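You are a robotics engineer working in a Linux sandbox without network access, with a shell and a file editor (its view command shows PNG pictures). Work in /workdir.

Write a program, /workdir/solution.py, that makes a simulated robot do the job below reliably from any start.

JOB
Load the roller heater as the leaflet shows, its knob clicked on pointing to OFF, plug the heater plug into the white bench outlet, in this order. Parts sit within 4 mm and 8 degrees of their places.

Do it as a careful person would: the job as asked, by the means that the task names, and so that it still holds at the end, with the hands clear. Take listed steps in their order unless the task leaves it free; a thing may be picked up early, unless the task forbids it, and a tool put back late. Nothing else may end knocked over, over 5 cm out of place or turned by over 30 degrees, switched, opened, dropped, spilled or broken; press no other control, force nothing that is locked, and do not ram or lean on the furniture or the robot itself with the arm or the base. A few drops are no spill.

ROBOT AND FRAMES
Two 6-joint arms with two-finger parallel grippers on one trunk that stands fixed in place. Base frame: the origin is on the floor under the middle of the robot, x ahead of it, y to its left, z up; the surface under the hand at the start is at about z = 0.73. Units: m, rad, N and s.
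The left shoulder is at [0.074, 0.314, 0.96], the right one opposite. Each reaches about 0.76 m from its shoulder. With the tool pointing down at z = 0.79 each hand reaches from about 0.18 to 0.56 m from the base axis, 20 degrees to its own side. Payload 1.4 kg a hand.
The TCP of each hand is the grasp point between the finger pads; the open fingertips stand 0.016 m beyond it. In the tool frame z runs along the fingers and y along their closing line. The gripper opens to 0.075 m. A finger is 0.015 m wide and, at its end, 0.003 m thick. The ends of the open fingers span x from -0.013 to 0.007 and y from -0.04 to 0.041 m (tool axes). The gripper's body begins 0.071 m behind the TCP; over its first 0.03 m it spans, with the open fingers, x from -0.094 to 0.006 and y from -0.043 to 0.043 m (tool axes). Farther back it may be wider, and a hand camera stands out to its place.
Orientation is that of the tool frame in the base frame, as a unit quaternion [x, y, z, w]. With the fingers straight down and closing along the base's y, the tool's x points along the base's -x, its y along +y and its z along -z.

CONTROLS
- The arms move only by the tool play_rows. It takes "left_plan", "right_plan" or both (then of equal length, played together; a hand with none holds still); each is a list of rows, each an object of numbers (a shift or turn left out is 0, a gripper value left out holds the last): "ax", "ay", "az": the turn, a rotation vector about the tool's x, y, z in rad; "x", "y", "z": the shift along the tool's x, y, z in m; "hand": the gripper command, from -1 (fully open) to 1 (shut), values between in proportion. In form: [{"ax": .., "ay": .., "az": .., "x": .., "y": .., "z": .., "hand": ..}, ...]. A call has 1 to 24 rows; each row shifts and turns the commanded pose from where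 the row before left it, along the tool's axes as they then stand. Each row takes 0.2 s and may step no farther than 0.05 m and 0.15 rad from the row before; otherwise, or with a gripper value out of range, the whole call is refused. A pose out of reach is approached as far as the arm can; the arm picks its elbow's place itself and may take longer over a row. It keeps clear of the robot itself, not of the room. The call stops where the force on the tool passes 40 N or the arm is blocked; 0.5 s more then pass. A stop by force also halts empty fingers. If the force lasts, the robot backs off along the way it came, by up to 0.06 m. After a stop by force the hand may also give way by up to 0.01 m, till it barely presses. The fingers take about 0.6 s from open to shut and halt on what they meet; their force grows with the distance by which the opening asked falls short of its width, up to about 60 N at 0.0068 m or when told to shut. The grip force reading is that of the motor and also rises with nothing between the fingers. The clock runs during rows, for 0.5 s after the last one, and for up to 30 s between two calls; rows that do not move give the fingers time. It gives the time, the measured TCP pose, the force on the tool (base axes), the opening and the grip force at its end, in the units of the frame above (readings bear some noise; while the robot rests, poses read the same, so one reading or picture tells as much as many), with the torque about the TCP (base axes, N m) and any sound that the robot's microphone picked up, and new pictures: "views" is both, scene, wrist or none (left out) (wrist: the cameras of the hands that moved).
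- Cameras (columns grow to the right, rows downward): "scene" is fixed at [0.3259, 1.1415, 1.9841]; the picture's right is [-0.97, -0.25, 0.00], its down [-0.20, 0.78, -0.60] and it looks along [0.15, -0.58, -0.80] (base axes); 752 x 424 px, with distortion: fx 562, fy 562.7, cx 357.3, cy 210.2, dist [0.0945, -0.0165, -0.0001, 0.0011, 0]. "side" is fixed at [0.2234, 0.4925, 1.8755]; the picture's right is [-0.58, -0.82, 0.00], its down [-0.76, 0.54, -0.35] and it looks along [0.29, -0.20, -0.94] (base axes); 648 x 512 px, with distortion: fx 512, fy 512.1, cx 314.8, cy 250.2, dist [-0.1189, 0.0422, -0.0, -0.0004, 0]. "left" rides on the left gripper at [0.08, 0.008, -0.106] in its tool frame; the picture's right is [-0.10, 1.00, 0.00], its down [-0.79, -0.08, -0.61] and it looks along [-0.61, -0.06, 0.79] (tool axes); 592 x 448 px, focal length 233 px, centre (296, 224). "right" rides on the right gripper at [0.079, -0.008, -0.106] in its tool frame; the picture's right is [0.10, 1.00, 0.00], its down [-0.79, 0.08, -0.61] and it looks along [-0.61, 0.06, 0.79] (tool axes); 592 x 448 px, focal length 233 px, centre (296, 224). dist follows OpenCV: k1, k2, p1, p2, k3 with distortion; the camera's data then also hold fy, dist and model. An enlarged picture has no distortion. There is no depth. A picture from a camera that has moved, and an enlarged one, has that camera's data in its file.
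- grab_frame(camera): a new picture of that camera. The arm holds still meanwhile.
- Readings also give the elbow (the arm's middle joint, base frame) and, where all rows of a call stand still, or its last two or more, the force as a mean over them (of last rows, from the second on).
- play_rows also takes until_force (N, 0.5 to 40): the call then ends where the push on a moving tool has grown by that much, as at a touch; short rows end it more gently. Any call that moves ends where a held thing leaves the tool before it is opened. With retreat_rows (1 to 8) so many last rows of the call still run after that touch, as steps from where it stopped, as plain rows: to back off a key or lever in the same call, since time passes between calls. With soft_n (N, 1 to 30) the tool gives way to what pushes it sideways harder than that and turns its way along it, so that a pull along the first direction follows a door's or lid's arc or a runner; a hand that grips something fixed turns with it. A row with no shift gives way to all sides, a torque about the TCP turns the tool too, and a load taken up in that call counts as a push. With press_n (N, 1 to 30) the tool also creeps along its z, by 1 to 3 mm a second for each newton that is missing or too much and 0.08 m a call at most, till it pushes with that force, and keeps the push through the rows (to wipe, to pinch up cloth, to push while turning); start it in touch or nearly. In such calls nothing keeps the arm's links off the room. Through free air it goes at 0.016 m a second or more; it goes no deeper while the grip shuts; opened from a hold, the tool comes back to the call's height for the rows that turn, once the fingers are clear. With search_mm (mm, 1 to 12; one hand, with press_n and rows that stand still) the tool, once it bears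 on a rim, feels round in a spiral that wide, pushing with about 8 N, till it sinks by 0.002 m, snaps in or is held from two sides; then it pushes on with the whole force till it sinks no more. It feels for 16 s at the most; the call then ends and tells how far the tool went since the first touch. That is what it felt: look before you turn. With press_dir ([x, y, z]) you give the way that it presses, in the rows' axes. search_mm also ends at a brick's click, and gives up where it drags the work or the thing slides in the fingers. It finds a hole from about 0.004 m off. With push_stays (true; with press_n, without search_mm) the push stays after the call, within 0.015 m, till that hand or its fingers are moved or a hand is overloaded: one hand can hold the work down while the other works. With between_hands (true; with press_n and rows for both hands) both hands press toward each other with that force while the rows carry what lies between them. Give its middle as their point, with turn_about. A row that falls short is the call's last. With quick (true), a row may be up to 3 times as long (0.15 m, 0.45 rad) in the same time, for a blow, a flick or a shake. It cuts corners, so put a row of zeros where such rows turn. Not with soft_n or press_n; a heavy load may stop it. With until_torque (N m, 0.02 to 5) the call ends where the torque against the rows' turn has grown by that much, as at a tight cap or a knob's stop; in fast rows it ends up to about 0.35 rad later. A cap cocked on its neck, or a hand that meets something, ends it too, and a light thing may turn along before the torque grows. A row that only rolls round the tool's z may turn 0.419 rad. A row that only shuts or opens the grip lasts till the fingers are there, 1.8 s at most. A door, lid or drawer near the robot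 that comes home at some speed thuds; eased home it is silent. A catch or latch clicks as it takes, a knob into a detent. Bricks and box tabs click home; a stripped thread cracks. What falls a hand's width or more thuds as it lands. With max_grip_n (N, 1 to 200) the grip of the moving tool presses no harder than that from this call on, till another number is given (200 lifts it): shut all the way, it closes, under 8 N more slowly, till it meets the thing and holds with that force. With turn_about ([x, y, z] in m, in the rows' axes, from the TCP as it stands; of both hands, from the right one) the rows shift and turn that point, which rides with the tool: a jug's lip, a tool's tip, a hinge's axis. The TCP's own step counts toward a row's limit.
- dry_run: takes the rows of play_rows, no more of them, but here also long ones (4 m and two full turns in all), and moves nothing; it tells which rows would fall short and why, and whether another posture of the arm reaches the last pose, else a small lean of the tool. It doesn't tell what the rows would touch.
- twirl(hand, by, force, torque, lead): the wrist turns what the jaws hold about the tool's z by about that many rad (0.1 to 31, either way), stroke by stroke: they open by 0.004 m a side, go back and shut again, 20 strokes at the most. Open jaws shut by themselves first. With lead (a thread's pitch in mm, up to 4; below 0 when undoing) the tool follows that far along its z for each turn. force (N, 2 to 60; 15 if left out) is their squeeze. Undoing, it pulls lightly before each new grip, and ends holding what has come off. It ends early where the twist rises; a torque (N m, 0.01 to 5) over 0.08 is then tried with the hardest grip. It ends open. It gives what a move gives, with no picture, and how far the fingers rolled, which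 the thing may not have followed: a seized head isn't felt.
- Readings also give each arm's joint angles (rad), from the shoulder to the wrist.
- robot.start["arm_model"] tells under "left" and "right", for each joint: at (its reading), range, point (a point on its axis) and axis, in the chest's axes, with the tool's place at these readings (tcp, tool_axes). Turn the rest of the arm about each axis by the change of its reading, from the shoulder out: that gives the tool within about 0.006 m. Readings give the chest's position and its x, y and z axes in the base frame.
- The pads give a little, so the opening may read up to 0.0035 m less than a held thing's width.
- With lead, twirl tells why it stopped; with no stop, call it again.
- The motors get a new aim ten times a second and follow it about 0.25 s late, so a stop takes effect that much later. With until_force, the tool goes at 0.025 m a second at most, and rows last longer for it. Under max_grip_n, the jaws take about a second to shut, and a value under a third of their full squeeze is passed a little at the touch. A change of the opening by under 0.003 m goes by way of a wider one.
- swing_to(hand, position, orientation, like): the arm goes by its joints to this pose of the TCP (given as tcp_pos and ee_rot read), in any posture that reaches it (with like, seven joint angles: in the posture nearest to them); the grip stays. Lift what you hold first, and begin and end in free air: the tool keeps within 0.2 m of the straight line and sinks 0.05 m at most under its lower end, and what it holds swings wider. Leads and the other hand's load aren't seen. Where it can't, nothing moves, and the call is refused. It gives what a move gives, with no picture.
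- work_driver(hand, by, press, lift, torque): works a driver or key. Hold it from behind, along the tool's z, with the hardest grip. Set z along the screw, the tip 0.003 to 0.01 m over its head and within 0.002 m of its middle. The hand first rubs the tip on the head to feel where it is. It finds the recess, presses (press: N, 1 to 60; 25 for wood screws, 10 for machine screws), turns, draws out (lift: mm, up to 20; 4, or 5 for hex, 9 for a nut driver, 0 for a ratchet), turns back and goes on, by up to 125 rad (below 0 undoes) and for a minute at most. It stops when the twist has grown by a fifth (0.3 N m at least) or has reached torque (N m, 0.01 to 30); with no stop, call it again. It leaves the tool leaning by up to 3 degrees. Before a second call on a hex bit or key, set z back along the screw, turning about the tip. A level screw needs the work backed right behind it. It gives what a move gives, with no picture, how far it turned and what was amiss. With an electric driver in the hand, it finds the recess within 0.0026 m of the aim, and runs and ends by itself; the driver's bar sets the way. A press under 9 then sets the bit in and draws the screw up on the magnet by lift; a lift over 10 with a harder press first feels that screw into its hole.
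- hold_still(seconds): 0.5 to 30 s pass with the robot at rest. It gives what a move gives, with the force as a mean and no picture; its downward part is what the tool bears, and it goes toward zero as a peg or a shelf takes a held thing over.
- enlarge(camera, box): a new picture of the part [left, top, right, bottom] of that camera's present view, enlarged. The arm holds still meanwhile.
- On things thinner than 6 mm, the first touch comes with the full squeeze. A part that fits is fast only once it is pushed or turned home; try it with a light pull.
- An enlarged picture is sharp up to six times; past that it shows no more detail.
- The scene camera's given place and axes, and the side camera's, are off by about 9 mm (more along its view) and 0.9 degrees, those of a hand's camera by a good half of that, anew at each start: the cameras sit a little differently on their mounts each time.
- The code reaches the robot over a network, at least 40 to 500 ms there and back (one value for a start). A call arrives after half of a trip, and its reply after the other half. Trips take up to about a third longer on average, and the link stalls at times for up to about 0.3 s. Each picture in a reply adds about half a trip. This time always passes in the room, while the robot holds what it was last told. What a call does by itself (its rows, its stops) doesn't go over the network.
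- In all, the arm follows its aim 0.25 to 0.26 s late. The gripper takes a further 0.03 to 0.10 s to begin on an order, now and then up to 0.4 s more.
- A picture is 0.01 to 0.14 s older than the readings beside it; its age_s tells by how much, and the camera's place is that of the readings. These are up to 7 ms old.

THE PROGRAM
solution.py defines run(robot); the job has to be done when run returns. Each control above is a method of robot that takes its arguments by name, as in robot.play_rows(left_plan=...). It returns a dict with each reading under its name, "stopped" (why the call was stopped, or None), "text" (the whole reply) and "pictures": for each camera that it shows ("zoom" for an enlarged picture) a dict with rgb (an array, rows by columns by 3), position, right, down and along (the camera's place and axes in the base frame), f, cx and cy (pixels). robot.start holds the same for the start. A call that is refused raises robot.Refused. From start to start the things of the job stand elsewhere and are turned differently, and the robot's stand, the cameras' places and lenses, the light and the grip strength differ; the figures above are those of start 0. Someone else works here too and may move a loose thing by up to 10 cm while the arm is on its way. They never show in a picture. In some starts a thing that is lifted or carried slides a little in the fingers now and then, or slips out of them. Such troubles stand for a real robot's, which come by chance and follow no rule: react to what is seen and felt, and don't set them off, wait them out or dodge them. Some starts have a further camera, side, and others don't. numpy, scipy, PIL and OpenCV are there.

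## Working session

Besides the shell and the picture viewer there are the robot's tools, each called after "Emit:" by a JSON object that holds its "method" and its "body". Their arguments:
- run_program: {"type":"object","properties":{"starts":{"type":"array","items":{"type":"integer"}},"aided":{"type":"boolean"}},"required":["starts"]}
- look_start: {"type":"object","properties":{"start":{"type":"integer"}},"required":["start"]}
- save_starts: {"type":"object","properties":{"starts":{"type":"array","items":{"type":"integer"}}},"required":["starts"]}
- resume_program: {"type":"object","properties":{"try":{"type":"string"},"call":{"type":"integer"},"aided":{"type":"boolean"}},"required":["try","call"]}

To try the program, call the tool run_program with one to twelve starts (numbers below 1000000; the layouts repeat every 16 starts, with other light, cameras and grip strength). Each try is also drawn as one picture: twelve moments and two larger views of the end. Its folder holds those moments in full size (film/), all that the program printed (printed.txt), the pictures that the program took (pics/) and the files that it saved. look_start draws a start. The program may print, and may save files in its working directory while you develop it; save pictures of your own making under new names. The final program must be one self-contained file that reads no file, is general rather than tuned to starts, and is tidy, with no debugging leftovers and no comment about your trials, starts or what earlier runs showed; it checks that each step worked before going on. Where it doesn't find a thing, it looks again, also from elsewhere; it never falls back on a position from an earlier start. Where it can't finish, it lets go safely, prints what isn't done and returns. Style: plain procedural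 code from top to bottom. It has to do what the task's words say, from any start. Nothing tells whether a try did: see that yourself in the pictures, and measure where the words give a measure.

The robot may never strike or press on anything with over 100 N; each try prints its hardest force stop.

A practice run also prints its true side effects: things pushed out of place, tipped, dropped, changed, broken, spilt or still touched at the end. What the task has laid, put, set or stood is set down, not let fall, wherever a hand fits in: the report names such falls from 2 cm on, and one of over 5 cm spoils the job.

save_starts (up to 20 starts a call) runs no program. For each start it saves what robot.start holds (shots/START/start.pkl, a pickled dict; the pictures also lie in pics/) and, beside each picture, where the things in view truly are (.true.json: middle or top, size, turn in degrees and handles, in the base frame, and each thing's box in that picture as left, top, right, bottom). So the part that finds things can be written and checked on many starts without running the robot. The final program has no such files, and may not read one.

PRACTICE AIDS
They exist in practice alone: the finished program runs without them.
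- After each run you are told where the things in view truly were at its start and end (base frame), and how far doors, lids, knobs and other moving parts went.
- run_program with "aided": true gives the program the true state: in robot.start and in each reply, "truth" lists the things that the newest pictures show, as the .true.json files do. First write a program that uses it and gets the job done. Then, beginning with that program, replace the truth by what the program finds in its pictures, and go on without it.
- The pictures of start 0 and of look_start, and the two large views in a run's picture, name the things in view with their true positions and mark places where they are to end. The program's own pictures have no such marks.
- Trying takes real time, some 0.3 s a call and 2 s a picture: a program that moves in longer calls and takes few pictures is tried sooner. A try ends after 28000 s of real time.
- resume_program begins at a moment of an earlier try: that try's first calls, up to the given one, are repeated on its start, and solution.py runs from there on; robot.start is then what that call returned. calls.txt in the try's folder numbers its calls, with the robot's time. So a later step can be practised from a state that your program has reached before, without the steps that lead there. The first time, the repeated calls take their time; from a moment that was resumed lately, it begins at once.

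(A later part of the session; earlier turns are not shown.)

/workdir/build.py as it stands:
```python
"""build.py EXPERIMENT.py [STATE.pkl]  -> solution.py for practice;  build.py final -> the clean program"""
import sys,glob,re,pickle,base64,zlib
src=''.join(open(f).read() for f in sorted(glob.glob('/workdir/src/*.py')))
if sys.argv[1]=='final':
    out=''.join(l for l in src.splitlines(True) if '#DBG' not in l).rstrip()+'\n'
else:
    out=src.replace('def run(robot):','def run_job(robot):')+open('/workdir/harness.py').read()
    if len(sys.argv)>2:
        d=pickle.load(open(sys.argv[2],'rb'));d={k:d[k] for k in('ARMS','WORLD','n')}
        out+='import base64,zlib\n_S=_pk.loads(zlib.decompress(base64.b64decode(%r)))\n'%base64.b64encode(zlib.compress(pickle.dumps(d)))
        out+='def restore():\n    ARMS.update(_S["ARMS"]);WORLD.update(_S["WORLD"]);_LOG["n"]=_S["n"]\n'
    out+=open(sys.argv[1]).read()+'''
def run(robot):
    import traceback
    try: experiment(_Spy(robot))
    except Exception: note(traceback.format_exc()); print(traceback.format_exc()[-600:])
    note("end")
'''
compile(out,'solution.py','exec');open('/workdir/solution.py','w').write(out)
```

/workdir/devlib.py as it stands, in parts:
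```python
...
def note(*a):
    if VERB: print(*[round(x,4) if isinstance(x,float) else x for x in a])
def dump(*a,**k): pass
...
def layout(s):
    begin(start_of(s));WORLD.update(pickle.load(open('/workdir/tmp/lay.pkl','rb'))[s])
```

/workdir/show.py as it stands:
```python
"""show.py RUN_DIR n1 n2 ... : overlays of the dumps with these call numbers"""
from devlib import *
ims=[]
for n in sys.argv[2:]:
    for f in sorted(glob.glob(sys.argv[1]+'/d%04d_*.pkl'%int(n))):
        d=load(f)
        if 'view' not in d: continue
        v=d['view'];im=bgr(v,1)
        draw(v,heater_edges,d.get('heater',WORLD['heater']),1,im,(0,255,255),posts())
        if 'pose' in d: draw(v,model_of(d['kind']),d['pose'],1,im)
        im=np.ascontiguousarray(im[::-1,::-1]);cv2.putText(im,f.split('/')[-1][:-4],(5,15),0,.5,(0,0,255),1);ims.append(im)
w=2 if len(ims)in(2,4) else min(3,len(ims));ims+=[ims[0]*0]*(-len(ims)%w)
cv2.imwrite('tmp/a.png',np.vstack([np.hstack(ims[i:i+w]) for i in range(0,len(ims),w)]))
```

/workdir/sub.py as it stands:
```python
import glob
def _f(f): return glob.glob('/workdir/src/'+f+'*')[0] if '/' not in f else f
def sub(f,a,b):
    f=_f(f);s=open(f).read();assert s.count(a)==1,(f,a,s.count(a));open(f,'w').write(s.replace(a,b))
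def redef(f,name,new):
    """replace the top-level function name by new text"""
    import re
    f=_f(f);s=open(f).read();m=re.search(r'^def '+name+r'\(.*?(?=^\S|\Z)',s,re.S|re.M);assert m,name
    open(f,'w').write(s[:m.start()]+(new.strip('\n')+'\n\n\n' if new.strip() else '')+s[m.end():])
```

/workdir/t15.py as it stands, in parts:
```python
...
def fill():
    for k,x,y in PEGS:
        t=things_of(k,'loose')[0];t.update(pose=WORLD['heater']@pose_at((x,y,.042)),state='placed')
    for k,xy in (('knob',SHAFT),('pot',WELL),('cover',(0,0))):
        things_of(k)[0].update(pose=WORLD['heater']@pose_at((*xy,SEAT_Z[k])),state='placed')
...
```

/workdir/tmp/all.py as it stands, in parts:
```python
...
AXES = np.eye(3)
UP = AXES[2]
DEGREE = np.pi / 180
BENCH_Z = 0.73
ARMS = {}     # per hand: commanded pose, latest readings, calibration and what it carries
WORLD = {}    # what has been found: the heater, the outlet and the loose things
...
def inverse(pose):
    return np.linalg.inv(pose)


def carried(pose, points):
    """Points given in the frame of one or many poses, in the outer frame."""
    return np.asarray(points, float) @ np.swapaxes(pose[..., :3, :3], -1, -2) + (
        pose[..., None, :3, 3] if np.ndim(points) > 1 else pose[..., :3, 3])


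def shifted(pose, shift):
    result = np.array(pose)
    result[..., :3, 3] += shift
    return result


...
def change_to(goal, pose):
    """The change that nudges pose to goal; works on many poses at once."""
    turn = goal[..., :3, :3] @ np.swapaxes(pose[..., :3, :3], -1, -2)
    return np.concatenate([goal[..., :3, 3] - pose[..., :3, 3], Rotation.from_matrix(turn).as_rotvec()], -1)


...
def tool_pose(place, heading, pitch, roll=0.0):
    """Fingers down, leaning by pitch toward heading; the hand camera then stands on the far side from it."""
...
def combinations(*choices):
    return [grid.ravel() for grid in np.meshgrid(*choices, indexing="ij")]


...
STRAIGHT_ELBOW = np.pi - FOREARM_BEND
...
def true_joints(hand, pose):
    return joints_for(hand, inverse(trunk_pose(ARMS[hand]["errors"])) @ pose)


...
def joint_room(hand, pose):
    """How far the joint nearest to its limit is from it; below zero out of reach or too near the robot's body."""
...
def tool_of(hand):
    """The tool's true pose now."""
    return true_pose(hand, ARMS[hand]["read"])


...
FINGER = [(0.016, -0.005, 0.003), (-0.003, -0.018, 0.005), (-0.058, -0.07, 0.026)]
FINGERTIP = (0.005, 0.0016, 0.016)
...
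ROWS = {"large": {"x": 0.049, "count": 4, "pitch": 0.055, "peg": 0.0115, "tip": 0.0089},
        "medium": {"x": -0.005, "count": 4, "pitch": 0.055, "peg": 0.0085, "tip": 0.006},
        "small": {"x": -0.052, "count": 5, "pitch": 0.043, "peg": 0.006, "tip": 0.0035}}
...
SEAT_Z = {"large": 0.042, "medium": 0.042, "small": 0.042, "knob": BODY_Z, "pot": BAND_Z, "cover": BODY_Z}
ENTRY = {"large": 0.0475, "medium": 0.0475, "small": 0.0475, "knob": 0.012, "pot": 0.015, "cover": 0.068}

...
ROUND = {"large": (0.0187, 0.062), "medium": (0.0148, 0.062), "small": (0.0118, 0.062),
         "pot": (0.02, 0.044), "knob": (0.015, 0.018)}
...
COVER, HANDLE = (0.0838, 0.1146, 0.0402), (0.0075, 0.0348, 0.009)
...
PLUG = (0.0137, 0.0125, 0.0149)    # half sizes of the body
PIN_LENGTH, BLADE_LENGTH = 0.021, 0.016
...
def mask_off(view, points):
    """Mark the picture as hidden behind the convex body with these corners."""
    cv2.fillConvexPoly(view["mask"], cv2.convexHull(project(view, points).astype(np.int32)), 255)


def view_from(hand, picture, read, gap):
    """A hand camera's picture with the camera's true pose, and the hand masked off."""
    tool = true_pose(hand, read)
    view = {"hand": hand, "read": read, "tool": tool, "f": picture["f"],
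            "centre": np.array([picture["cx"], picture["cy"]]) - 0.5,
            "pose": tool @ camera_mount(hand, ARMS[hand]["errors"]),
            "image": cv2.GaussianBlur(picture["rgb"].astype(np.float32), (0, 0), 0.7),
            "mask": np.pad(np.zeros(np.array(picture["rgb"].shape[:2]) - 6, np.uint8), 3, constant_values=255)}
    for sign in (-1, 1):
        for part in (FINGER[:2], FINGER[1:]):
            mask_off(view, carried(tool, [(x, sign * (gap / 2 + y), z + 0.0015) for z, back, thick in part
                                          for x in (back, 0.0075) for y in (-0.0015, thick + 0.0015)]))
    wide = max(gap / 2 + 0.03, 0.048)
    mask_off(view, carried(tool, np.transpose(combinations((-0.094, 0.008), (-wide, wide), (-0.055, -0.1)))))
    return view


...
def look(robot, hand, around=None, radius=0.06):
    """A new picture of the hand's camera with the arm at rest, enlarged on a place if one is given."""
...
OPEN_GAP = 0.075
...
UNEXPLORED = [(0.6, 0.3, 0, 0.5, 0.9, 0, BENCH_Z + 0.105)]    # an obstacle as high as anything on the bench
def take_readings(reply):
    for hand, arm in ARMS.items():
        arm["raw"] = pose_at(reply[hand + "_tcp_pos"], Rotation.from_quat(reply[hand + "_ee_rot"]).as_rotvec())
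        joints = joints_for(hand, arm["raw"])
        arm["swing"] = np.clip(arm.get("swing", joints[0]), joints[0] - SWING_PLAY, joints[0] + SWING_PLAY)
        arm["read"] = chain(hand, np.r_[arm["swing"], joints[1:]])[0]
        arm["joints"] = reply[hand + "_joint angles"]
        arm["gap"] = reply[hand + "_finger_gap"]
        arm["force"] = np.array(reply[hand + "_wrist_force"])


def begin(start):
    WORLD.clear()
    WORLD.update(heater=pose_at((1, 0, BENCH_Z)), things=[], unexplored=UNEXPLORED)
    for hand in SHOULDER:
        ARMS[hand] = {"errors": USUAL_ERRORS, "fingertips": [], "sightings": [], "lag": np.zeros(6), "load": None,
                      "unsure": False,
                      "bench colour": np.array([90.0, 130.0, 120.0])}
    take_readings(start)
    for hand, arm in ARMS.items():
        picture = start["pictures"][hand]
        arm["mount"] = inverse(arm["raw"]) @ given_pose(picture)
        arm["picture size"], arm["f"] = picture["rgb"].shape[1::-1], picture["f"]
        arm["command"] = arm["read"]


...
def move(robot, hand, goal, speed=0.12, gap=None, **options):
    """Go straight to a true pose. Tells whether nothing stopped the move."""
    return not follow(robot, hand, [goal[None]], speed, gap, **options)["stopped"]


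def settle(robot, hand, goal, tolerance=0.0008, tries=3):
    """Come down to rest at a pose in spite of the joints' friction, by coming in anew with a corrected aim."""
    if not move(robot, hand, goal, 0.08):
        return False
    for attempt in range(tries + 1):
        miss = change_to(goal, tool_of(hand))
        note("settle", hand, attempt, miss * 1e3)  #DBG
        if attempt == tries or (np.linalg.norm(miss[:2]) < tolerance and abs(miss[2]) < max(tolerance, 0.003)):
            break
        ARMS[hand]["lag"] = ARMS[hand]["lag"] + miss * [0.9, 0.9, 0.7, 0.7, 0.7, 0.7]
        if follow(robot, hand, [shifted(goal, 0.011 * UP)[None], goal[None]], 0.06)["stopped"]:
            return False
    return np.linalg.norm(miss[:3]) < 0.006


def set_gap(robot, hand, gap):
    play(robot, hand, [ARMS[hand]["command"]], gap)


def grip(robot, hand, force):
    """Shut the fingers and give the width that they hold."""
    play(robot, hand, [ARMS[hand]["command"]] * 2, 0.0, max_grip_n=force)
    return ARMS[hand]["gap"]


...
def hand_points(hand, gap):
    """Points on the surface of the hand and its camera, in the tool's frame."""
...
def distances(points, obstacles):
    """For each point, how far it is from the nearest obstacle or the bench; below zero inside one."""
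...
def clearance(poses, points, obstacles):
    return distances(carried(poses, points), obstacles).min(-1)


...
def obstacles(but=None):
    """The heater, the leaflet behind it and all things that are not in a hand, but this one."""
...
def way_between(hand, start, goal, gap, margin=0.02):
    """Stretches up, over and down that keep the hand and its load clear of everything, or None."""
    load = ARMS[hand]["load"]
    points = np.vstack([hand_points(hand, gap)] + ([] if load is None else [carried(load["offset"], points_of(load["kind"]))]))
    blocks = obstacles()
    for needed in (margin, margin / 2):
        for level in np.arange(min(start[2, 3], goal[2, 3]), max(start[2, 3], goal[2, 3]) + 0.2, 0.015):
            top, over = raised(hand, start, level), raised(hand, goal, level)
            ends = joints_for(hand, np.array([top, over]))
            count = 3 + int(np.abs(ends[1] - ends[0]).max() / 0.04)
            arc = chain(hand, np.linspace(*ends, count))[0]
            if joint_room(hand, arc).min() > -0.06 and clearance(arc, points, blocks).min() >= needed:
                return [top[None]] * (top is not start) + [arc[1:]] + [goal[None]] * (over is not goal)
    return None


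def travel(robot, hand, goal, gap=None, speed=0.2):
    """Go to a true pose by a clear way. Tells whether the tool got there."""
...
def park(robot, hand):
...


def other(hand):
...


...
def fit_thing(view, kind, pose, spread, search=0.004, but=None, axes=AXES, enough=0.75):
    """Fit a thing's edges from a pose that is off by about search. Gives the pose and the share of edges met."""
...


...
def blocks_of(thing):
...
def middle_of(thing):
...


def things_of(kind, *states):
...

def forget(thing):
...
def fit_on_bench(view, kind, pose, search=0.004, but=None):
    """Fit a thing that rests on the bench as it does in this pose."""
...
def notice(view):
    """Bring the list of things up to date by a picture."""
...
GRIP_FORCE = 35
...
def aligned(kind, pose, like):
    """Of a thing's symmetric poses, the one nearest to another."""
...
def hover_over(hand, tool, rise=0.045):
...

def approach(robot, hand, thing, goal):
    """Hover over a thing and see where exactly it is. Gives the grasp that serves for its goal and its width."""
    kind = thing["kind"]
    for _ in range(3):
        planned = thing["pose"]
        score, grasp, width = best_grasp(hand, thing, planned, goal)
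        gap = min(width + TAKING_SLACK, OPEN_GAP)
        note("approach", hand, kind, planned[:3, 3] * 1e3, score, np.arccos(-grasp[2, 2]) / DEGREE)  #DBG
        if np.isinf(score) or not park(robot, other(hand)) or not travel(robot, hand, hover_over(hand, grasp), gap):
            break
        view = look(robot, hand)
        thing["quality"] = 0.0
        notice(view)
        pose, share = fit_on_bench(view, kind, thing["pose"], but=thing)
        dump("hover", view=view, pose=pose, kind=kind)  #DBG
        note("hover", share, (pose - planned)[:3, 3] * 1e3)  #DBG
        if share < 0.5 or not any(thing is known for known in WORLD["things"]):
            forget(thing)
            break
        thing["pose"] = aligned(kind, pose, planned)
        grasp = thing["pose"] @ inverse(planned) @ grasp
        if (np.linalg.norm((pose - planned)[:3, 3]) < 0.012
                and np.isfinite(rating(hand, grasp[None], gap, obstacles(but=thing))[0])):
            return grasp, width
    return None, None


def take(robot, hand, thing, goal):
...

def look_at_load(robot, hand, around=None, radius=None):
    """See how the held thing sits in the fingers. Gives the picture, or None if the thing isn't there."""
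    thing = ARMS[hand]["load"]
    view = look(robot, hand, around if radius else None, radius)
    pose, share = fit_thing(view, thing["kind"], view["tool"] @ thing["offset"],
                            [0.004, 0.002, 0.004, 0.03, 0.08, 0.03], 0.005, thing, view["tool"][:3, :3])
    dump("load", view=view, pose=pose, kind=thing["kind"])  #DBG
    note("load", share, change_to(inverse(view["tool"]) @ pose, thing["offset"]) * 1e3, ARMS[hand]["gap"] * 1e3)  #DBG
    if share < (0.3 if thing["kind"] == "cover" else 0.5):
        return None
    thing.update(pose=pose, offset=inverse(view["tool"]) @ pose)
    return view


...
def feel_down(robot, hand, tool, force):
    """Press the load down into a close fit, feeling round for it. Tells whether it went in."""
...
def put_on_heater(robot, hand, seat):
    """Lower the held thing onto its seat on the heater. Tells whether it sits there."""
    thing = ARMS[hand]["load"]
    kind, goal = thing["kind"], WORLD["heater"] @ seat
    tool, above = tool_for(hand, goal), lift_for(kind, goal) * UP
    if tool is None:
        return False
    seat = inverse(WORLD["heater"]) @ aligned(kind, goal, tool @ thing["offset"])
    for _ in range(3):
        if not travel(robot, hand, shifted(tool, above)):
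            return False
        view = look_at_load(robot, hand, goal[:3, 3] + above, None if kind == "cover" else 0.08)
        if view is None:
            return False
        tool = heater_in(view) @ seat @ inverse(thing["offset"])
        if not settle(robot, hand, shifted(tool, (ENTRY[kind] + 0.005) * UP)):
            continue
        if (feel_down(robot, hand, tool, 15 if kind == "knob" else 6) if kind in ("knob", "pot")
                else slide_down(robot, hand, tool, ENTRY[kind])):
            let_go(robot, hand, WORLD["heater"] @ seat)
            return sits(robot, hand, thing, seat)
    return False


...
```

```bash
cd /workdir; cp -r src old/src_c3; cat > src/55_plan.py <<'E'
# ---------------------------------------------------------------- choosing grasps
# A table of grasps gives for each: the tool's pose in the thing's frame as it closes ("tool") and once the pads
# have turned the thing square to them ("hold"), the width gripped, the fingers' gap before that, and a dislike.

LEAVING_SLACK = 0.006    # how much wider than a thing the fingers open to let it go


def upright(pose):
    return pose[2, 2] > 0.9


def symmetries_of(kind):
    """Turns about its own axis that leave a thing as good as before."""
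    count = 36 if kind in ROWS or kind == "pot" else 2 if kind == "cover" else 1
    return tool_pose((0, 0, 0), np.arange(count) * 2 * np.pi / count, np.pi)


def grasp_table(contact, heading, pitch, roll, beyond, width, dislike, slack=0.014):
    """Grasps that meet the thing at a point of contact, which lies by beyond past the TCP."""
    heading, pitch, roll = (angle * DEGREE for angle in np.broadcast_arrays(heading, pitch, roll))
    skew = np.abs(roll) < 1
    tool = tool_pose(contact, heading, pitch, roll)
    hold = tool_pose(contact, heading, np.where(skew, np.arctan2(np.sin(pitch) * np.cos(roll), np.cos(pitch)), pitch),
                     roll * ~skew)
    back = -np.reshape(beyond, (-1, 1))
    return {"tool": shifted(tool, back * tool[:, :3, 2]), "hold": shifted(hold, back * hold[:, :3, 2]),
            "width": width + 0 * pitch, "gap": np.minimum(width + slack + 0 * pitch, OPEN_GAP), "dislike": dislike}


def over_floor(floor, pitch, beyond):
    """The height of the point of contact at which the fingertips end at this floor."""
    return floor + (FINGERTIP[2] - beyond) * np.cos(pitch * DEGREE) + FINGERTIP[0] * np.sin(pitch * DEGREE)


def usual_grasps(kind):
    if kind == "cover":
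        way, pitch, beyond = combinations((0, 1, 2), np.arange(12, 77, 4), (0.008, 0.011))
        contact = np.c_[0 * way, -0.02 * (way > 1), over_floor(2 * COVER[2] + 0.0035, pitch, beyond)]
        return grasp_table(contact, 90 * (way > 0), pitch, 0, beyond, np.where(way > 0, 2 * HANDLE[0], 2 * HANDLE[1]),
                           ((pitch - 36) / 16) ** 2 + 100 * beyond + way / 4)
    if kind == "plug":
        heading, lean, beyond, slack = combinations((0, 90, 180, 270), np.arange(25, 56, 5), (0.008, 0.012), (0.014, 0.008))
        return grasp_table((0, 0, 0.0105), heading, 90 + lean, 0, beyond, np.where(heading % 180, 2 * PLUG[0], 2 * PLUG[1]),
                           np.abs(lean - 45) / 20 + 100 * (beyond - 0.008) + 150 * (0.014 - slack), slack)
    radius, height = ROUND[kind]
    if kind == "knob":
        heading, pitch = combinations(np.arange(0, 360, 10), np.arange(0, 56, 5))
        return grasp_table(np.outer(over_floor(0.0045, pitch, 0.009), UP), heading, pitch, 0, 0.009, 2 * radius,
                           np.abs(pitch - 20) / 30)
    pitch, beyond, down = combinations(np.arange(10, 71, 4), (0, 0.005, 0.01), (0.012, 0.006))
    return grasp_table(np.outer(height - down, UP), 0, pitch, 0, beyond, 2 * radius,
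                       np.abs(pitch - 34) / 40 + 150 * beyond + 150 * (0.012 - down))


def awkward_grasps(kind, pose):
    """More grasps for a round thing: skew ones where it stands far off, and all round it where it has fallen."""
    radius, height = ROUND[kind]
    if upright(pose):
        heading, pitch, roll, down = combinations((0, 5), np.arange(50, 79, 4), (-35, -25, -15, 15, 25, 35), (0.012, 0.018))
        return grasp_table(np.outer(height - down, UP), heading, pitch, roll, 0.009, 2 * radius, 1 + np.abs(roll) / 15)
    pitch, roll, beyond, share = combinations(np.arange(30, 151, 6), (0, 180), (0.006, 0.011), (0.75, 0.5))
    across = grasp_table(np.outer(height * share, UP), 0, pitch, roll, beyond, 2 * radius, 100 * beyond + 1 - share)
    roll, beyond = combinations((-90, 90), (0.006, 0.011))
    by_ends = grasp_table((0, 0, height / 2), 0, 90, roll, beyond, height, 1 + 100 * beyond)
    return {name: np.concatenate([across[name], by_ends[name]]) for name in across}


def rating(hand, tools, gap, blocks, lift=0.008):
    """How good tool poses are for coming down to them from lift above: zero at best, minus infinity at worst."""
    shape, tools = tools.shape[:-2], tools.reshape(-1, 4, 4)
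    lifted = shifted(tools, lift * UP)
    room = np.minimum(joint_room(hand, tools), joint_room(hand, lifted))
    result, fit = np.full(len(tools), -np.inf), room > 0
    if fit.any():
        local = hand_points(hand, gap)
        points, tips = carried(tools[fit], local), local[:, 2] > -0.015
        away = distances(points, blocks)
        touching = away.min(1) < 0.0015
        away[:, tips] = distances(points[:, tips] + 0.01 * UP, blocks)
        joints = true_joints(hand, lifted[fit])
        cost = (3 * np.log1p(np.exp(-away / 0.003).sum(1)) + 2 * np.exp(-room[fit] / 0.1)
                + 2 * np.exp(-(STRAIGHT_ELBOW - joints[:, 2]) ** 2 / 0.15) + 0.3 * (joints[:, 4:] ** 2).sum(1))
        result[fit] = np.where(touching, -np.inf, -cost)
    return result.reshape(shape)


def lift_for(kind, pose):
    """From how high above a pose a thing has to come straight down to it."""
    return ENTRY[kind] + 0.016 if upright(pose) and pose[2, 3] > BENCH_Z + 0.015 else 0.008


def ratings_at(hand, thing, pose, grasps, gaps):
    """These grasps of a thing at a pose, in each of its symmetric turns, with their ratings."""
    kind = thing["kind"]
    tools = pose @ symmetries_of(kind)[None] @ grasps[:, None]
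    blocks = obstacles(but=thing) + (blocks_of(dict(thing, pose=pose))[:1] if kind == "cover" else [])
    rated = np.full(tools.shape[:2], -np.inf)
    for gap in np.unique(gaps):
        rated[gaps == gap] = rating(hand, tools[gaps == gap], min(gap, OPEN_GAP), blocks, lift_for(kind, pose))
    return tools, rated


def best_grasp(hand, thing, start, goal=None):
    """The grasp that serves best to take a thing from start to goal, with its rating.

    It gives the tool's pose, the thing's pose in the tool's frame once held, the width and the gap.
    """
    kind, best = thing["kind"], {"rating": -np.inf}
    for table in [usual_grasps(kind)] + ([awkward_grasps(kind, start)] if kind in ROWS or kind == "pot" else []):
        tools, taking = ratings_at(hand, thing, start, table["tool"], table["gap"])
        total = taking.max(1) - table["dislike"]
        able = np.isfinite(total)
        if able.any() and goal is not None:
            total[able] += ratings_at(hand, thing, goal, table["hold"][able], table["width"][able] + LEAVING_SLACK)[1].max(1)
        k = total.argmax()
        if total[k] > best["rating"]:
            best = {"rating": total[k], "tool": tools[k, taking[k].argmax()], "offset": inverse(table["hold"][k]),
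                    "width": table["width"][k], "gap": table["gap"][k]}
        if best["rating"] > -3:
            break
    return best


E
cat > src/80_plug.py <<'E'
# ---------------------------------------------------------------- plugging in
# The plug lies with its pins toward the robot, and no grasp that reaches it there can also reach the outlet.
# So one hand lifts it by the pins' end and passes it to the other, which holds it by the cord's end.

def backed(tool, distance):
    return shifted(tool, -distance * tool[..., :3, 2])


def plugging_grasp(hand, offset):
    """The best grasp for plugging in that leaves room for a hand that holds the plug so, and its width."""
    sideways = abs(offset[1, 1]) > 0.7
    heading, pitch = combinations((90, 270) if sideways else (0, 180), np.arange(38, 56, 2))
    table = grasp_table((0, 0, 0.0188), heading, pitch, 0, 0.0065, 2 * PLUG[0 if sideways else 1], np.abs(pitch - 42) / 20)
    rated = ratings_at(hand, ARMS[other(hand)]["load"], things_of("outlet")[0]["pose"], table["tool"], table["gap"])[1]
    k = (rated[:, 0] - table["dislike"]).argmax()
    return (table["tool"][k], table["width"][k]) if np.isfinite(rated[k, 0]) else (None, None)


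def meeting_pose(giver, offset, grasp):
    """A pose of the plug in the air at which both hands are at ease, or None."""
    x, y, z = combinations((0.47, 0.52), (-0.08, -0.03, 0.02, 0.07), (0.9, 0.95))
    turns = tool_pose((0, 0, 0), *(angle * DEGREE for angle in combinations(
        np.arange(-90, 91, 10), np.arange(30, 101, 10), np.arange(-110, 111, 10))))
    poses = np.concatenate([shifted(turns, place) for place in np.c_[x, y, z]]) @ offset
    room = np.ones(len(poses))
    for hand, tool in ((other(giver), grasp), (giver, inverse(offset))):
        for distance in (0, 0.08):
            room = np.minimum(room, joint_room(hand, backed(poses @ tool, distance)))
            poses, room = poses[room > 0.03], room[room > 0.03]
            if not len(room):
                return None
        clear = clearance(poses @ tool, hand_points(hand, 0.045), obstacles())
        room = np.minimum(room, 20 * (clear - 0.015))
    note("meeting", room.max(), poses[room.argmax()][:3, 3], poses[room.argmax()][:3, 2])  #DBG
    return poses[room.argmax()] if room.max() > 0 else None


def hand_over(robot, giver):
    """Pass the plug to the other hand. Tells whether that holds it now."""
    plug, taker = ARMS[giver]["load"], other(giver)
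    if not move(robot, giver, hover_over(giver, tool_of(giver), 0.06)) or look_at_load(robot, giver, 0.04) is None:
        return False
    grasp, width = plugging_grasp(taker, plug["offset"])
    pose = None if grasp is None else meeting_pose(giver, plug["offset"], grasp)
    if pose is None or not travel(robot, giver, pose @ inverse(plug["offset"]), speed=0.15):
        return False
    if look_at_load(robot, giver, 0.04) is None or not travel(robot, taker, backed(plug["pose"] @ grasp, 0.08), width + 0.02):
        return False
    pose = plug["pose"]
    for distance in (0.05, 0.028):
        if not move(robot, taker, backed(pose @ grasp, distance), 0.08):
            return False
        view = look(robot, taker, carried(pose, (0, 0, 0.005)), 0.04)
        mask_hand(view, tool_of(giver), ARMS[giver]["gap"])
        pose, share = fit_thing(view, "plug", pose, [0.004] * 3 + [0.02] * 3, 0.005, plug, enough=0.6)
        dump("over", view=view, pose=pose, kind="plug")  #DBG
        note("over", share, change_to(pose, plug["pose"]) * 1e3)  #DBG
        if share < 0.35 or ARMS[giver]["load"] is None:
            return False
    if not settle(robot, taker, pose @ grasp, 0.002, 2, -(pose @ grasp)[:3, 2]):
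        return False
    held = grip(robot, taker, GRIP_FORCE)
    note("taken", held * 1e3, ARMS[giver]["force"], ARMS[taker]["force"])  #DBG
    dump("both", view=look(robot, taker))  #DBG
    if abs(held - width + 0.001) > 0.003:
        return False
    ARMS[giver]["load"], ARMS[taker]["load"] = None, plug
    plug.update(offset=inverse(grasp), width=held)
    set_gap(robot, giver, ARMS[giver]["gap"] + 0.02)
    move(robot, giver, backed(tool_of(giver), 0.08))
    plug["width"] = grip(robot, taker, 200)
    return park(robot, giver) and ARMS[taker]["load"] is plug


def outlet_in(view):
    """The outlet's pose as this picture shows it, or None."""
    outlet = things_of("outlet")[0]
    pose, share = fit_thing(view, "outlet", outlet["pose"], [0.003] * 3 + [0.005, 0.005, 0.02], 0.004, enough=0.6)
    dump("outlet", view=view, pose=pose, kind="outlet")  #DBG
    note("outlet", share, change_to(pose, outlet["pose"]) * 1e3)  #DBG
    return pose if share > 0.4 else None


def push_home(robot, hand):
    """Feel the held plug into the outlet and press it home. Tells whether it is in."""
    plug, outlet = ARMS[hand]["load"], things_of("outlet")[0]["pose"]
    if not travel(robot, hand, shifted(outlet @ inverse(plug["offset"]), 0.045 * UP), speed=0.15):
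        return False
    for _ in range(2):
        view = look_at_load(robot, hand, 0.055, outlet[:3, 3] + 0.02 * UP)
        outlet = None if view is None else outlet_in(view)
        if outlet is None or not settle(robot, hand, shifted(outlet @ inverse(plug["offset"]), (PIN_LENGTH + 0.005) * UP)):
            return False
    tool = outlet @ inverse(plug["offset"])
    feel_down(robot, hand, tool, 30)
    view = look_at_load(robot, hand, 0.055, outlet[:3, 3] + 0.01 * UP)
    outlet = outlet_in(view)
    note("in", change_to(plug["pose"], outlet) * 1e3)  #DBG
    return (plug["pose"] - outlet)[2, 3] < 0.002


E
python - <<'E'
from sub import *
sub('25','"cover": 0.068}','"cover": 0.068,\n         "plug": 0.021}')
sub('30','''    for sign in (-1, 1):
        for part in (FINGER[:2], FINGER[1:]):
            mask_off(view, carried(tool, [(x, sign * (gap / 2 + y), z + 0.0015) for z, back, thick in part
                                          for x in (back, 0.0075) for y in (-0.0015, thick + 0.0015)]))
    wide = max(gap / 2 + 0.03, 0.048)
    mask_off(view, carried(tool, np.transpose(combinations((-0.094, 0.008), (-wide, wide), (-0.055, -0.1)))))
    return view
''','''    mask_hand(view, tool, gap)
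    return view
''')
sub('30','def view_from(','''def mask_hand(view, tool, gap):
    for sign in (-1, 1):
        for part in (FINGER[:2], FINGER[1:]):
            mask_off(view, carried(tool, [(x, sign * (gap / 2 + y), z + 0.0015) for z, back, thick in part
                                          for x in (back, 0.0075) for y in (-0.0015, thick + 0.0015)]))
    wide = max(gap / 2 + 0.03, 0.048)
    mask_off(view, carried(tool, np.transpose(combinations((-0.094, 0.008), (-wide, wide), (-0.055, -0.1)))))


def view_from(''')
sub('35','def settle(robot, hand, goal, tolerance=0.0008, tries=3):','def settle(robot, hand, goal, tolerance=0.0008, tries=3, back=UP):')
sub('35','shifted(goal, 0.011 * UP)[None]','shifted(goal, 0.011 * back)[None]')
sub('35','''    blocks = obstacles()
    for needed''','''    blocks, least_room = obstacles(), min(joint_room(hand, start), 0) - 0.06
    for needed''')
sub('35','joint_room(hand, arc).min() > -0.06','joint_room(hand, arc).min() > least_room')
sub('35','''        arm["force"] = np.array(reply[hand + "_wrist_force"])
''','''        arm["force"] = np.array(reply[hand + "_wrist_force"])
        slipped = f"({hand} hand): the held thing left the tool" in (reply.get("stopped") or "")
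        if arm["load"] is not None and (slipped or arm["gap"] < arm["load"]["width"] - 0.008):
            note("lost", hand, arm["load"]["kind"], arm["gap"], tool_of(hand)[:3, 3])  #DBG
            forget(arm["load"])
            WORLD["fall"], arm["load"] = tool_of(hand)[:3, 3], None
''')
sub('35','things=[], unexplored=UNEXPLORED)','things=[], unexplored=UNEXPLORED, fall=None)')
redef('60','approach','''
def approach(robot, hand, thing, goal):
    """Hover over a thing and see where exactly it is. Gives the grasp that serves for its goal, or None."""
    kind = thing["kind"]
    for _ in range(4):
        planned = thing["pose"]
        grasp = best_grasp(hand, thing, planned, goal)
        note("approach", hand, kind, planned[:3, 3] * 1e3, grasp["rating"], np.arccos(-grasp.get("tool", AXES)[2, 2]) / DEGREE)  #DBG
        if (np.isinf(grasp["rating"]) or not park(robot, other(hand))
                or not travel(robot, hand, hover_over(hand, grasp["tool"]), grasp["gap"])):
            break
        view = look(robot, hand)
        thing["quality"] = 0.0
        notice(view)
        pose, share = fit_on_bench(view, kind, thing["pose"], but=thing)
        dump("hover", view=view, pose=pose, kind=kind)  #DBG
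        note("hover", share, (pose - planned)[:3, 3] * 1e3)  #DBG
        if share < 0.5 or not any(thing is known for known in WORLD["things"]):
            forget(thing)
            break
        thing["pose"] = aligned(kind, pose, planned)
        grasp["tool"] = thing["pose"] @ inverse(planned) @ grasp["tool"]
        if (np.linalg.norm((pose - planned)[:3, 3]) < 0.012
                and np.isfinite(rating(hand, grasp["tool"][None], grasp["gap"], obstacles(but=thing))[0])):
            return grasp
    return None
''')
redef('60','take','''
def take(robot, hand, thing, goal=None):
    """Pick a thing up so that it can be put at its goal. Tells whether the hand holds it."""
    grasp = approach(robot, hand, thing, goal)
    if grasp is None:
        return False
    tool, tight = grasp["tool"], grasp["gap"] - grasp["width"] < 0.01
    ready = settle(robot, hand, shifted(tool, 0.025 * UP), 0.001) if tight else move(robot, hand, hover_over(hand, tool, 0.03))
    if ready and settle(robot, hand, tool, 0.001 if tight else 0.002):
        held = grip(robot, hand, GRIP_FORCE)
        note("grip", held * 1e3, grasp["width"] * 1e3, change_to(tool_of(hand), tool) * 1e3)  #DBG
        if abs(held - grasp["width"] + 0.001) < 0.004:
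            missed = carried(inverse(tool_of(hand)), tool[:3, 3]) * [1, 0, 1]
            thing.update(state="held", offset=shifted(grasp["offset"], missed), width=held)
            ARMS[hand]["load"] = thing
            return True
        set_gap(robot, hand, grasp["gap"])
    move(robot, hand, hover_over(hand, tool))
    return False
''')
sub('60','''def look_at_load(robot, hand, around=None, radius=None):''','''def look_at_load(robot, hand, radius=None, around=None):''')
sub('60','''    view = look(robot, hand, around if radius else None, radius)
    pose, share''','''    if radius and around is None:
        around = middle_of(dict(thing, pose=tool_of(hand) @ thing["offset"]))
    view = look(robot, hand, around if radius else None, radius)
    pose, share''')
sub('60','look_at_load(robot, hand, goal[:3, 3] + above, None if kind == "cover" else 0.08)','look_at_load(robot, hand, None if kind == "cover" else 0.08, goal[:3, 3] + above)')
E
cat > ex/p1.py <<'E'
def experiment(robot):
    restore();WORLD["fall"]=None
    take_readings(robot.start)
    plug=things_of("plug")[0]
    note("take",take(robot,"right",plug));dump("state")
    note("over",hand_over(robot,"right"));dump("state")
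    if ARMS["left"]["load"] is None: return
    note("push",push_home(robot,"left"));dump("state")
E
cat > t18.py <<'E'
from t15 import *
for s in range(16):
    layout(s);fill();pl=things_of('plug')[0];t0=time.time()
    g=best_grasp('right',pl,pl['pose']);print(s,round(g['rating'],1),g['gap'],np.round(np.arccos(-g['tool'][2,2])/DEGREE),inverse(g['offset'])[:3,3],end=' ')
    ARMS['right']['load']=pl;pl['state']='held'
    k,w=plugging_grasp('left',g['offset']);print(k[:3,3],np.round(np.arccos(-k[2,2])/DEGREE),end=' ')
    meeting_pose('right',g['offset'],k)
print(time.time()-t0)
E
python t18.py
```

```text
0 -0.4 0.039 45.0 [ 0.006 -0.     0.005] [0.    0.004 0.024] 42.0 meeting 0.1239 [0.525 0.015 0.901] [ 0.069  0.967 -0.244]
1 -1.1 0.039 50.0 [ 0.005 -0.     0.004] [0.    0.004 0.024] 42.0 meeting 0.1548 [0.475 0.066 0.9  ] [-0.007  0.991 -0.133]
2 -0.2 0.039 45.0 [ 0.006 -0.     0.005] [0.    0.005 0.023] 50.0 meeting 0.1112 [0.475 0.015 0.951] [ 0.069  0.967 -0.244]
3 -0.6 0.039 45.0 [ 0.006 -0.     0.005] [0.    0.004 0.024] 42.0 meeting 0.1505 [0.475 0.065 0.901] [ 0.069  0.967 -0.244]
4 -0.4 0.039 45.0 [ 0.006 -0.     0.005] [0.    0.004 0.024] 42.0 meeting 0.1239 [0.525 0.015 0.901] [ 0.069  0.967 -0.244]
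5 -0.3 0.039 45.0 [ 0.006 -0.     0.005] [0.    0.004 0.024] 42.0 meeting 0.1206 [0.525 0.015 0.951] [ 0.069  0.967 -0.244]
6 -0.3 0.039 45.0 [ 0.006 -0.     0.005] [0.    0.005 0.023] 50.0 meeting 0.1112 [0.475 0.015 0.951] [ 0.069  0.967 -0.244]
7 -0.3 0.039 45.0 [ 0.006 -0.     0.005] [0.    0.005 0.023] 52.0 meeting 0.1295 [0.475 0.065 0.901] [ 0.069  0.967 -0.244]
8 -4.3 0.033 45.0 [ 0.008 -0.     0.002] [0.    0.004 0.024] 42.0 meeting 0.1367 [0.528 0.017 0.9  ] [ 0.069  0.967 -0.244]
9 -0.3 0.039 45.0 [ 0.006 -0.     0.005] [0.    0.004 0.024] 42.0 meeting 0.1206 [0.525 0.015 0.951] [ 0.069  0.967 -0.244]
10 -0.4 0.039 45.0 [ 0.006 -0.     0.005] [0.    0.004 0.024] 42.0 meeting 0.1505 [0.475 0.065 0.901] [ 0.069  0.967 -0.244]
11 -0.3 0.039 45.0 [ 0.006 -0.     0.005] [0.    0.005 0.023] 44.0 meeting 0.1079 [0.525 0.015 0.951] [ 0.069  0.967 -0.244]
12 -0.3 0.039 45.0 [ 0.006 -0.     0.005] [0.    0.004 0.024] 42.0 meeting 0.1239 [0.525 0.015 0.901] [ 0.069  0.967 -0.244]
13 -0.3 0.039 45.0 [ 0.006 -0.     0.005] [0.    0.004 0.024] 42.0 meeting 0.1206 [0.525 0.015 0.951] [ 0.069  0.967 -0.244]
14 -0.2 0.039 45.0 [ 0.006 -0.     0.005] [0.    0.005 0.023] 50.0 meeting 0.1112 [0.475 0.015 0.951] [ 0.069  0.967 -0.244]
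15 -0.3 0.039 45.0 [ 0.006 -0.     0.005] [0.    0.005 0.023] 44.0 meeting 0.133 [0.525 0.015 0.901] [ 0.069  0.967 -0.244]
0.4822237491607666
```

```bash
cd /workdir; python build.py ex/p1.py runs/016_start13/d0409_state.pkl
```

```text
(no output)
```

Emit:
{"method": "resume_program", "body": {"try": "016_start13", "call": 409}}

```text
start 13: the program ran to its end; ended at 978 s after 46 calls; force stops 0; side effects: hr plug is still touched; hr cord is still touched; picture: runs/017_start13/film.png
truly, at the start (base frame, m): large heated roller middle [0.398, -0.228, 0.761], turned 25.0 degrees; large heated roller middle [0.277, 0.124, 0.761], turned 84.0 degrees; large heated roller middle [0.368, 0.398, 0.761], turned 83.0 degrees; large heated roller middle [0.324, -0.054, 0.761], turned 33.0 degrees; medium heated roller middle [0.346, 0.102, 0.761], turned 68.0 degrees; medium heated roller middle [0.351, 0.01, 0.761], turned -66.0 degrees; medium heated roller middle [0.254, -0.023, 0.761], turned 68.0 degrees; medium heated roller middle [0.318, 0.328, 0.761], turned 161.0 degrees; small heated roller middle [0.44, 0.042, 0.761], turned 75.0 degrees; small heated roller middle [0.397, -0.06, 0.761], turned 16.0 degrees; small heated roller middle [0.318, -0.168, 0.761], turned -160.0 degrees; small heated roller middle [0.295, 0.051, 0.761], turned -148.0 degrees; small heated roller middle [0.523, -0.19, 0.761], turned -30.0 degrees; roller pin pot middle [0.391, 0.48, 0.752], turned -175.0 degrees; clear roller cover middle [0.577, 0.608, 0.779], turned -100.0 degrees; heat knob middle [0.407, 0.743, 0.739], turned -56.0 degrees
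truly, at the end (base frame, m): large heated roller middle [0.587, 0.39, 0.803], turned 146.0 degrees; large heated roller middle [0.568, 0.282, 0.803], turned -175.0 degrees; large heated roller middle [0.558, 0.227, 0.803], turned 54.0 degrees; large heated roller middle [0.577, 0.336, 0.803], turned 144.0 degrees; medium heated roller middle [0.515, 0.292, 0.803], turned 90.0 degrees; medium heated roller middle [0.525, 0.345, 0.803], turned -24.0 degrees; medium heated roller middle [0.535, 0.4, 0.803], turned 138.0 degrees; medium heated roller middle [0.505, 0.237, 0.803], turned -168.0 degrees; small heated roller middle [0.457, 0.243, 0.803], turned 96.0 degrees; small heated roller middle [0.473, 0.327, 0.803], turned 59.0 degrees; small heated roller middle [0.481, 0.369, 0.803], turned -98.0 degrees; small heated roller middle [0.466, 0.285, 0.803], turned -108.0 degrees; small heated roller middle [0.488, 0.412, 0.803], turned 11.0 degrees; roller pin pot middle [0.542, 0.161, 0.774], turned 166.0 degrees; clear roller cover middle [0.578, 0.608, 0.779], turned -100.0 degrees; heat knob middle [0.453, 0.177, 0.775], turned -101.0 degrees
et_in
    pose, share = fit_thing(view, "outlet", outlet["pose"], [0.003] * 3 + [0.005, 0.005, 0.02], 0.004, enough=0.6)
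                  ~~~~~~~~~^^^^^^^^^^^^^^^^^^^^^^^^^^^^^^^^^^^^^^^^^^^^^^^^^^^^^^^^^^^^^^^^^^^^^^^^^^^^^^^^^^^^^^^
  File "solution.py", line 1121, in fit_thing
    return fit_or_seek(view, model_of(kind), pose, spread, search, posts(but), axes, enough)
  File "solution.py", line 571, in fit_or_seek
    widest = max(search * view["f"] / np.linalg.norm(pose[:3, 3] - view["pose"][:3, 3]), 3)
                          ~~~~^^^^^
TypeError: 'NoneType' object is not subscriptable
```

```bash
cd /workdir; cut -c1-250 runs/017_start13/log.txt | head -60; ls runs/017_start13
```

```text
   0.0 #409 c1 approach right plug [454.13 -85.06 743.85] -0.3573 44.9862
 877.2 #413 c2 hover 0.84 [-0.64  2.39 -0.99]
 882.2 #415 c2 settle right 0 [-0.22  0.01 -2.54 -1.5   2.77 -2.86]
 884.1 #416 c2 grip 25.2 25.0 [ 0.37 -0.01  1.95  2.97 -4.74  1.49]
 884.1 #416 c2 take True
 887.8 #419 c2 load 0.8308 [ -2.41   0.11   0.24 -14.3   57.32 -12.77] 25.2
 887.8 #419 c2 meeting 0.1757 [0.48 0.02 0.95] [ 0.13  0.96 -0.26]
 900.0 #423 c3 load 0.8793 [  1.3    0.1   -1.75  15.56 -53.18  15.18] 25.1
 909.6 #427 c3 over 0.7 [ 0.8  -2.85 -0.64  4.01 14.76 -2.64]
 913.6 #430 c3 over 0.5439 [ 0.71 -2.69 -0.41  3.62 17.31 -2.84]
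 916.1 #431 c3 settle left 0 [ -2.42  -3.2    0.63  -0.25   1.28 -10.39]
 918.1 #432 c3 settle left 1 [-0.6   0.09 -0.42 -1.74  0.84 -3.29]
 920.2 #433 c3 taken 27.3 [ 0.8 -0.6 -1.1] [-0.4  0.5  0.3]
 936.1 #440 c3 over True
 948.1 #444 c3 load 0.7561 [ -1.18  -0.41  -0.12   2.36 -11.12  -6.94] 27.0
 948.1 #444 c3 outlet 0.9091 [ 1.62 -1.46 -0.17 -0.94  1.22  2.6 ]
 950.4 #445 c3 settle left 0 [ 1.62 -3.48  0.51 -0.01 -7.68 -0.76]
 952.3 #446 c3 settle left 1 [-2.17  1.23 -3.04  1.19  3.24  0.57]
 954.2 #447 c3 settle left 2 [ 0.34  0.52  0.25 -0.5  -0.7   0.36]
 955.8 #449 c4 load 0.6863 [ 0.5   0.1  -0.05  7.07 42.96  0.64] 27.0
 955.8 #449 c4 outlet 0.5347 [-0.53  0.93  1.47  2.85  2.27  0.73]
 958.1 #450 c4 settle left 0 [  2.11   0.2    7.83 -11.87 -13.03  -1.  ]
 960.3 #451 c4 settle left 1 [-0.1   1.99 -3.83  2.77  8.84 -0.21]
 962.3 #452 c4 settle left 2 [ 0.09  0.79 -2.76  2.92  8.76 -0.07]
 975.8 #453 c4   text: the left tool went since the first touch: [0.001, -0.0005, -0.009] | heard: snap
 975.8 #453 c4 resync left None True [-3.1  1.7 11.5]
 975.8 #453 c4 felt [ 2.57 -2.73 -5.96  6.83 14.39 -5.28] [-3.1  1.7 11.5]
 977.3 #455 c4 load 0.3519 [ 0.36  0.01 -0.54 -2.51 14.09  2.19] 27.0
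 977.3 #455 c4 Traceback (most recent call last):
  File "solution.py", line 1844, in run
    try: experiment(_Spy(robot))
         ~~~~~~~~~~^^^^^^^^^^^^^
  File "solution.py", line 1840, in experiment
    note("push",push_home(robot,"left"));dump("state")
                ~~~~~~~~~^^^^^^^^^^^^^^
  File "solution.py", line 1800, in push_home
    outlet = outlet_in(view)
  File "solution.py", line 1781, in outlet_in
    pose, share = fit_thing(view, "outlet", outlet["pose"], [0.003] * 3 + [0.005, 0.005, 0.02], 0.004, enough=0.6)
                  ~~~~~~~~~^^^^^^^^^^^^^^^^^^^^^^^^^^^^^^^^^^^^^^^^^^^^^^^^^^^^^^^^^^^^^^^^^^^^^^^^^^^^^^^^^^^^^^^
  File "solution.py", line 1121, in fit_thing
    return fit_or_seek(view, model_of(kind), pose, spread, search, posts(but), axes, enough)
  File "solution.py", line 571, in fit_or_seek
    widest = max(search * view["f"] / np.linalg.norm(pose[:3, 3] - view["pose"][:3, 3]), 3)
                          ~~~~^^^^^
TypeError: 'NoneType' object is not subscriptable

 977.3 #455 c4 end
calls.txt
d0413_hover.pkl
d0416_state.pkl
d0419_load.pkl
d0423_load.pkl
d0427_over.pkl
d0430_over.pkl
d0435_both.pkl
d0440_state.pkl
d0444_load.pkl
d0444_outlet.pkl
d0449_load.pkl
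d0449_outlet.pkl
d0455_load.pkl
film
film.png
log.txt
pics
printed.txt
solution.py
```

View /workdir/runs/017_start13/film.png

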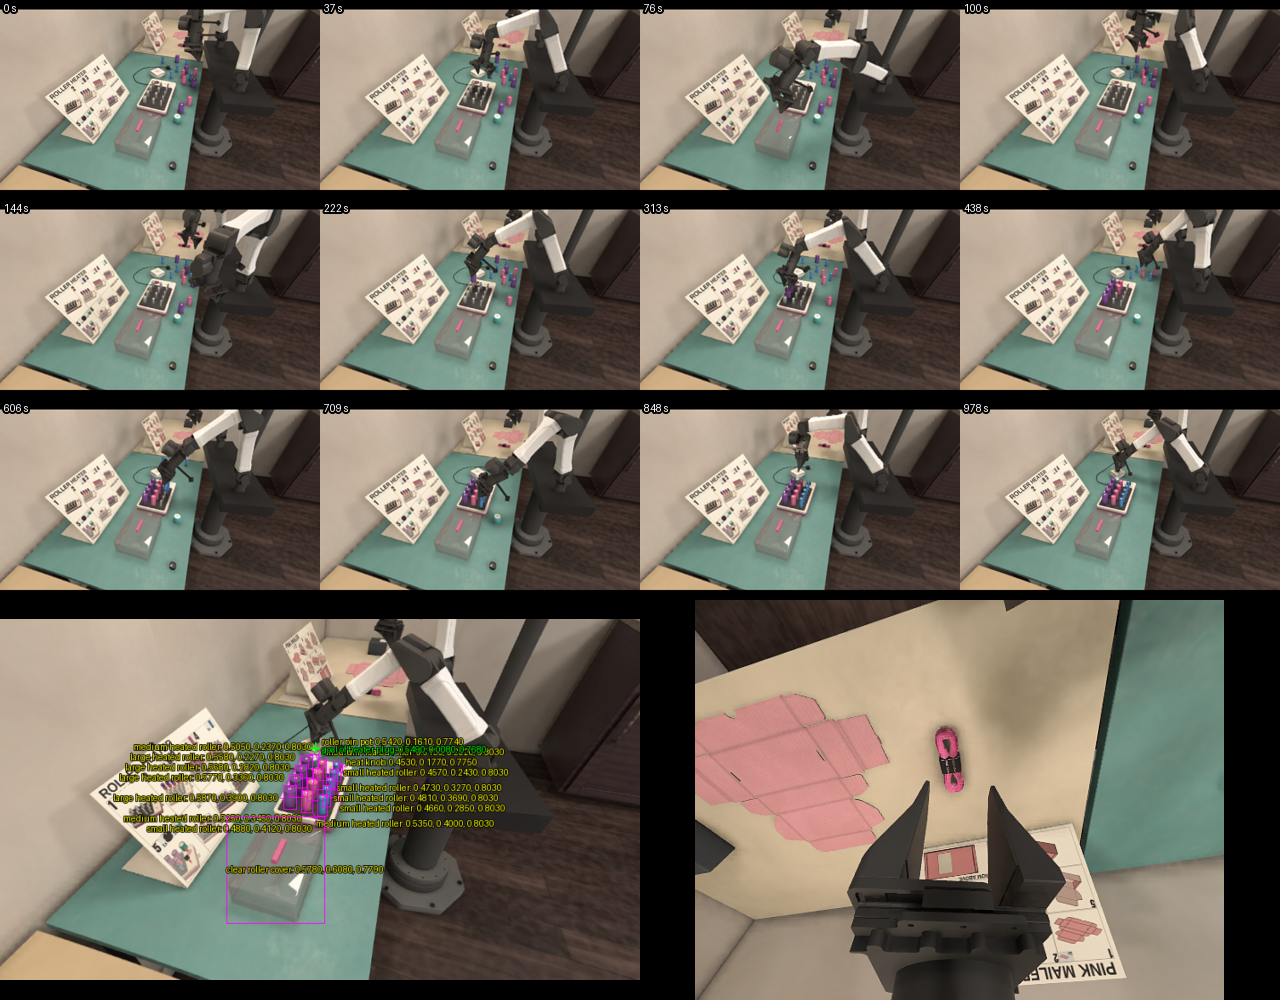

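```bash
cd /workdir; python show.py runs/017_start13 419 423 427 430 435 444 449 455; python - <<'E'
import cv2
im=cv2.imread('/workdir/tmp/a.png');print(im.shape)
E
```

```text
(1792, 1776, 3)
```

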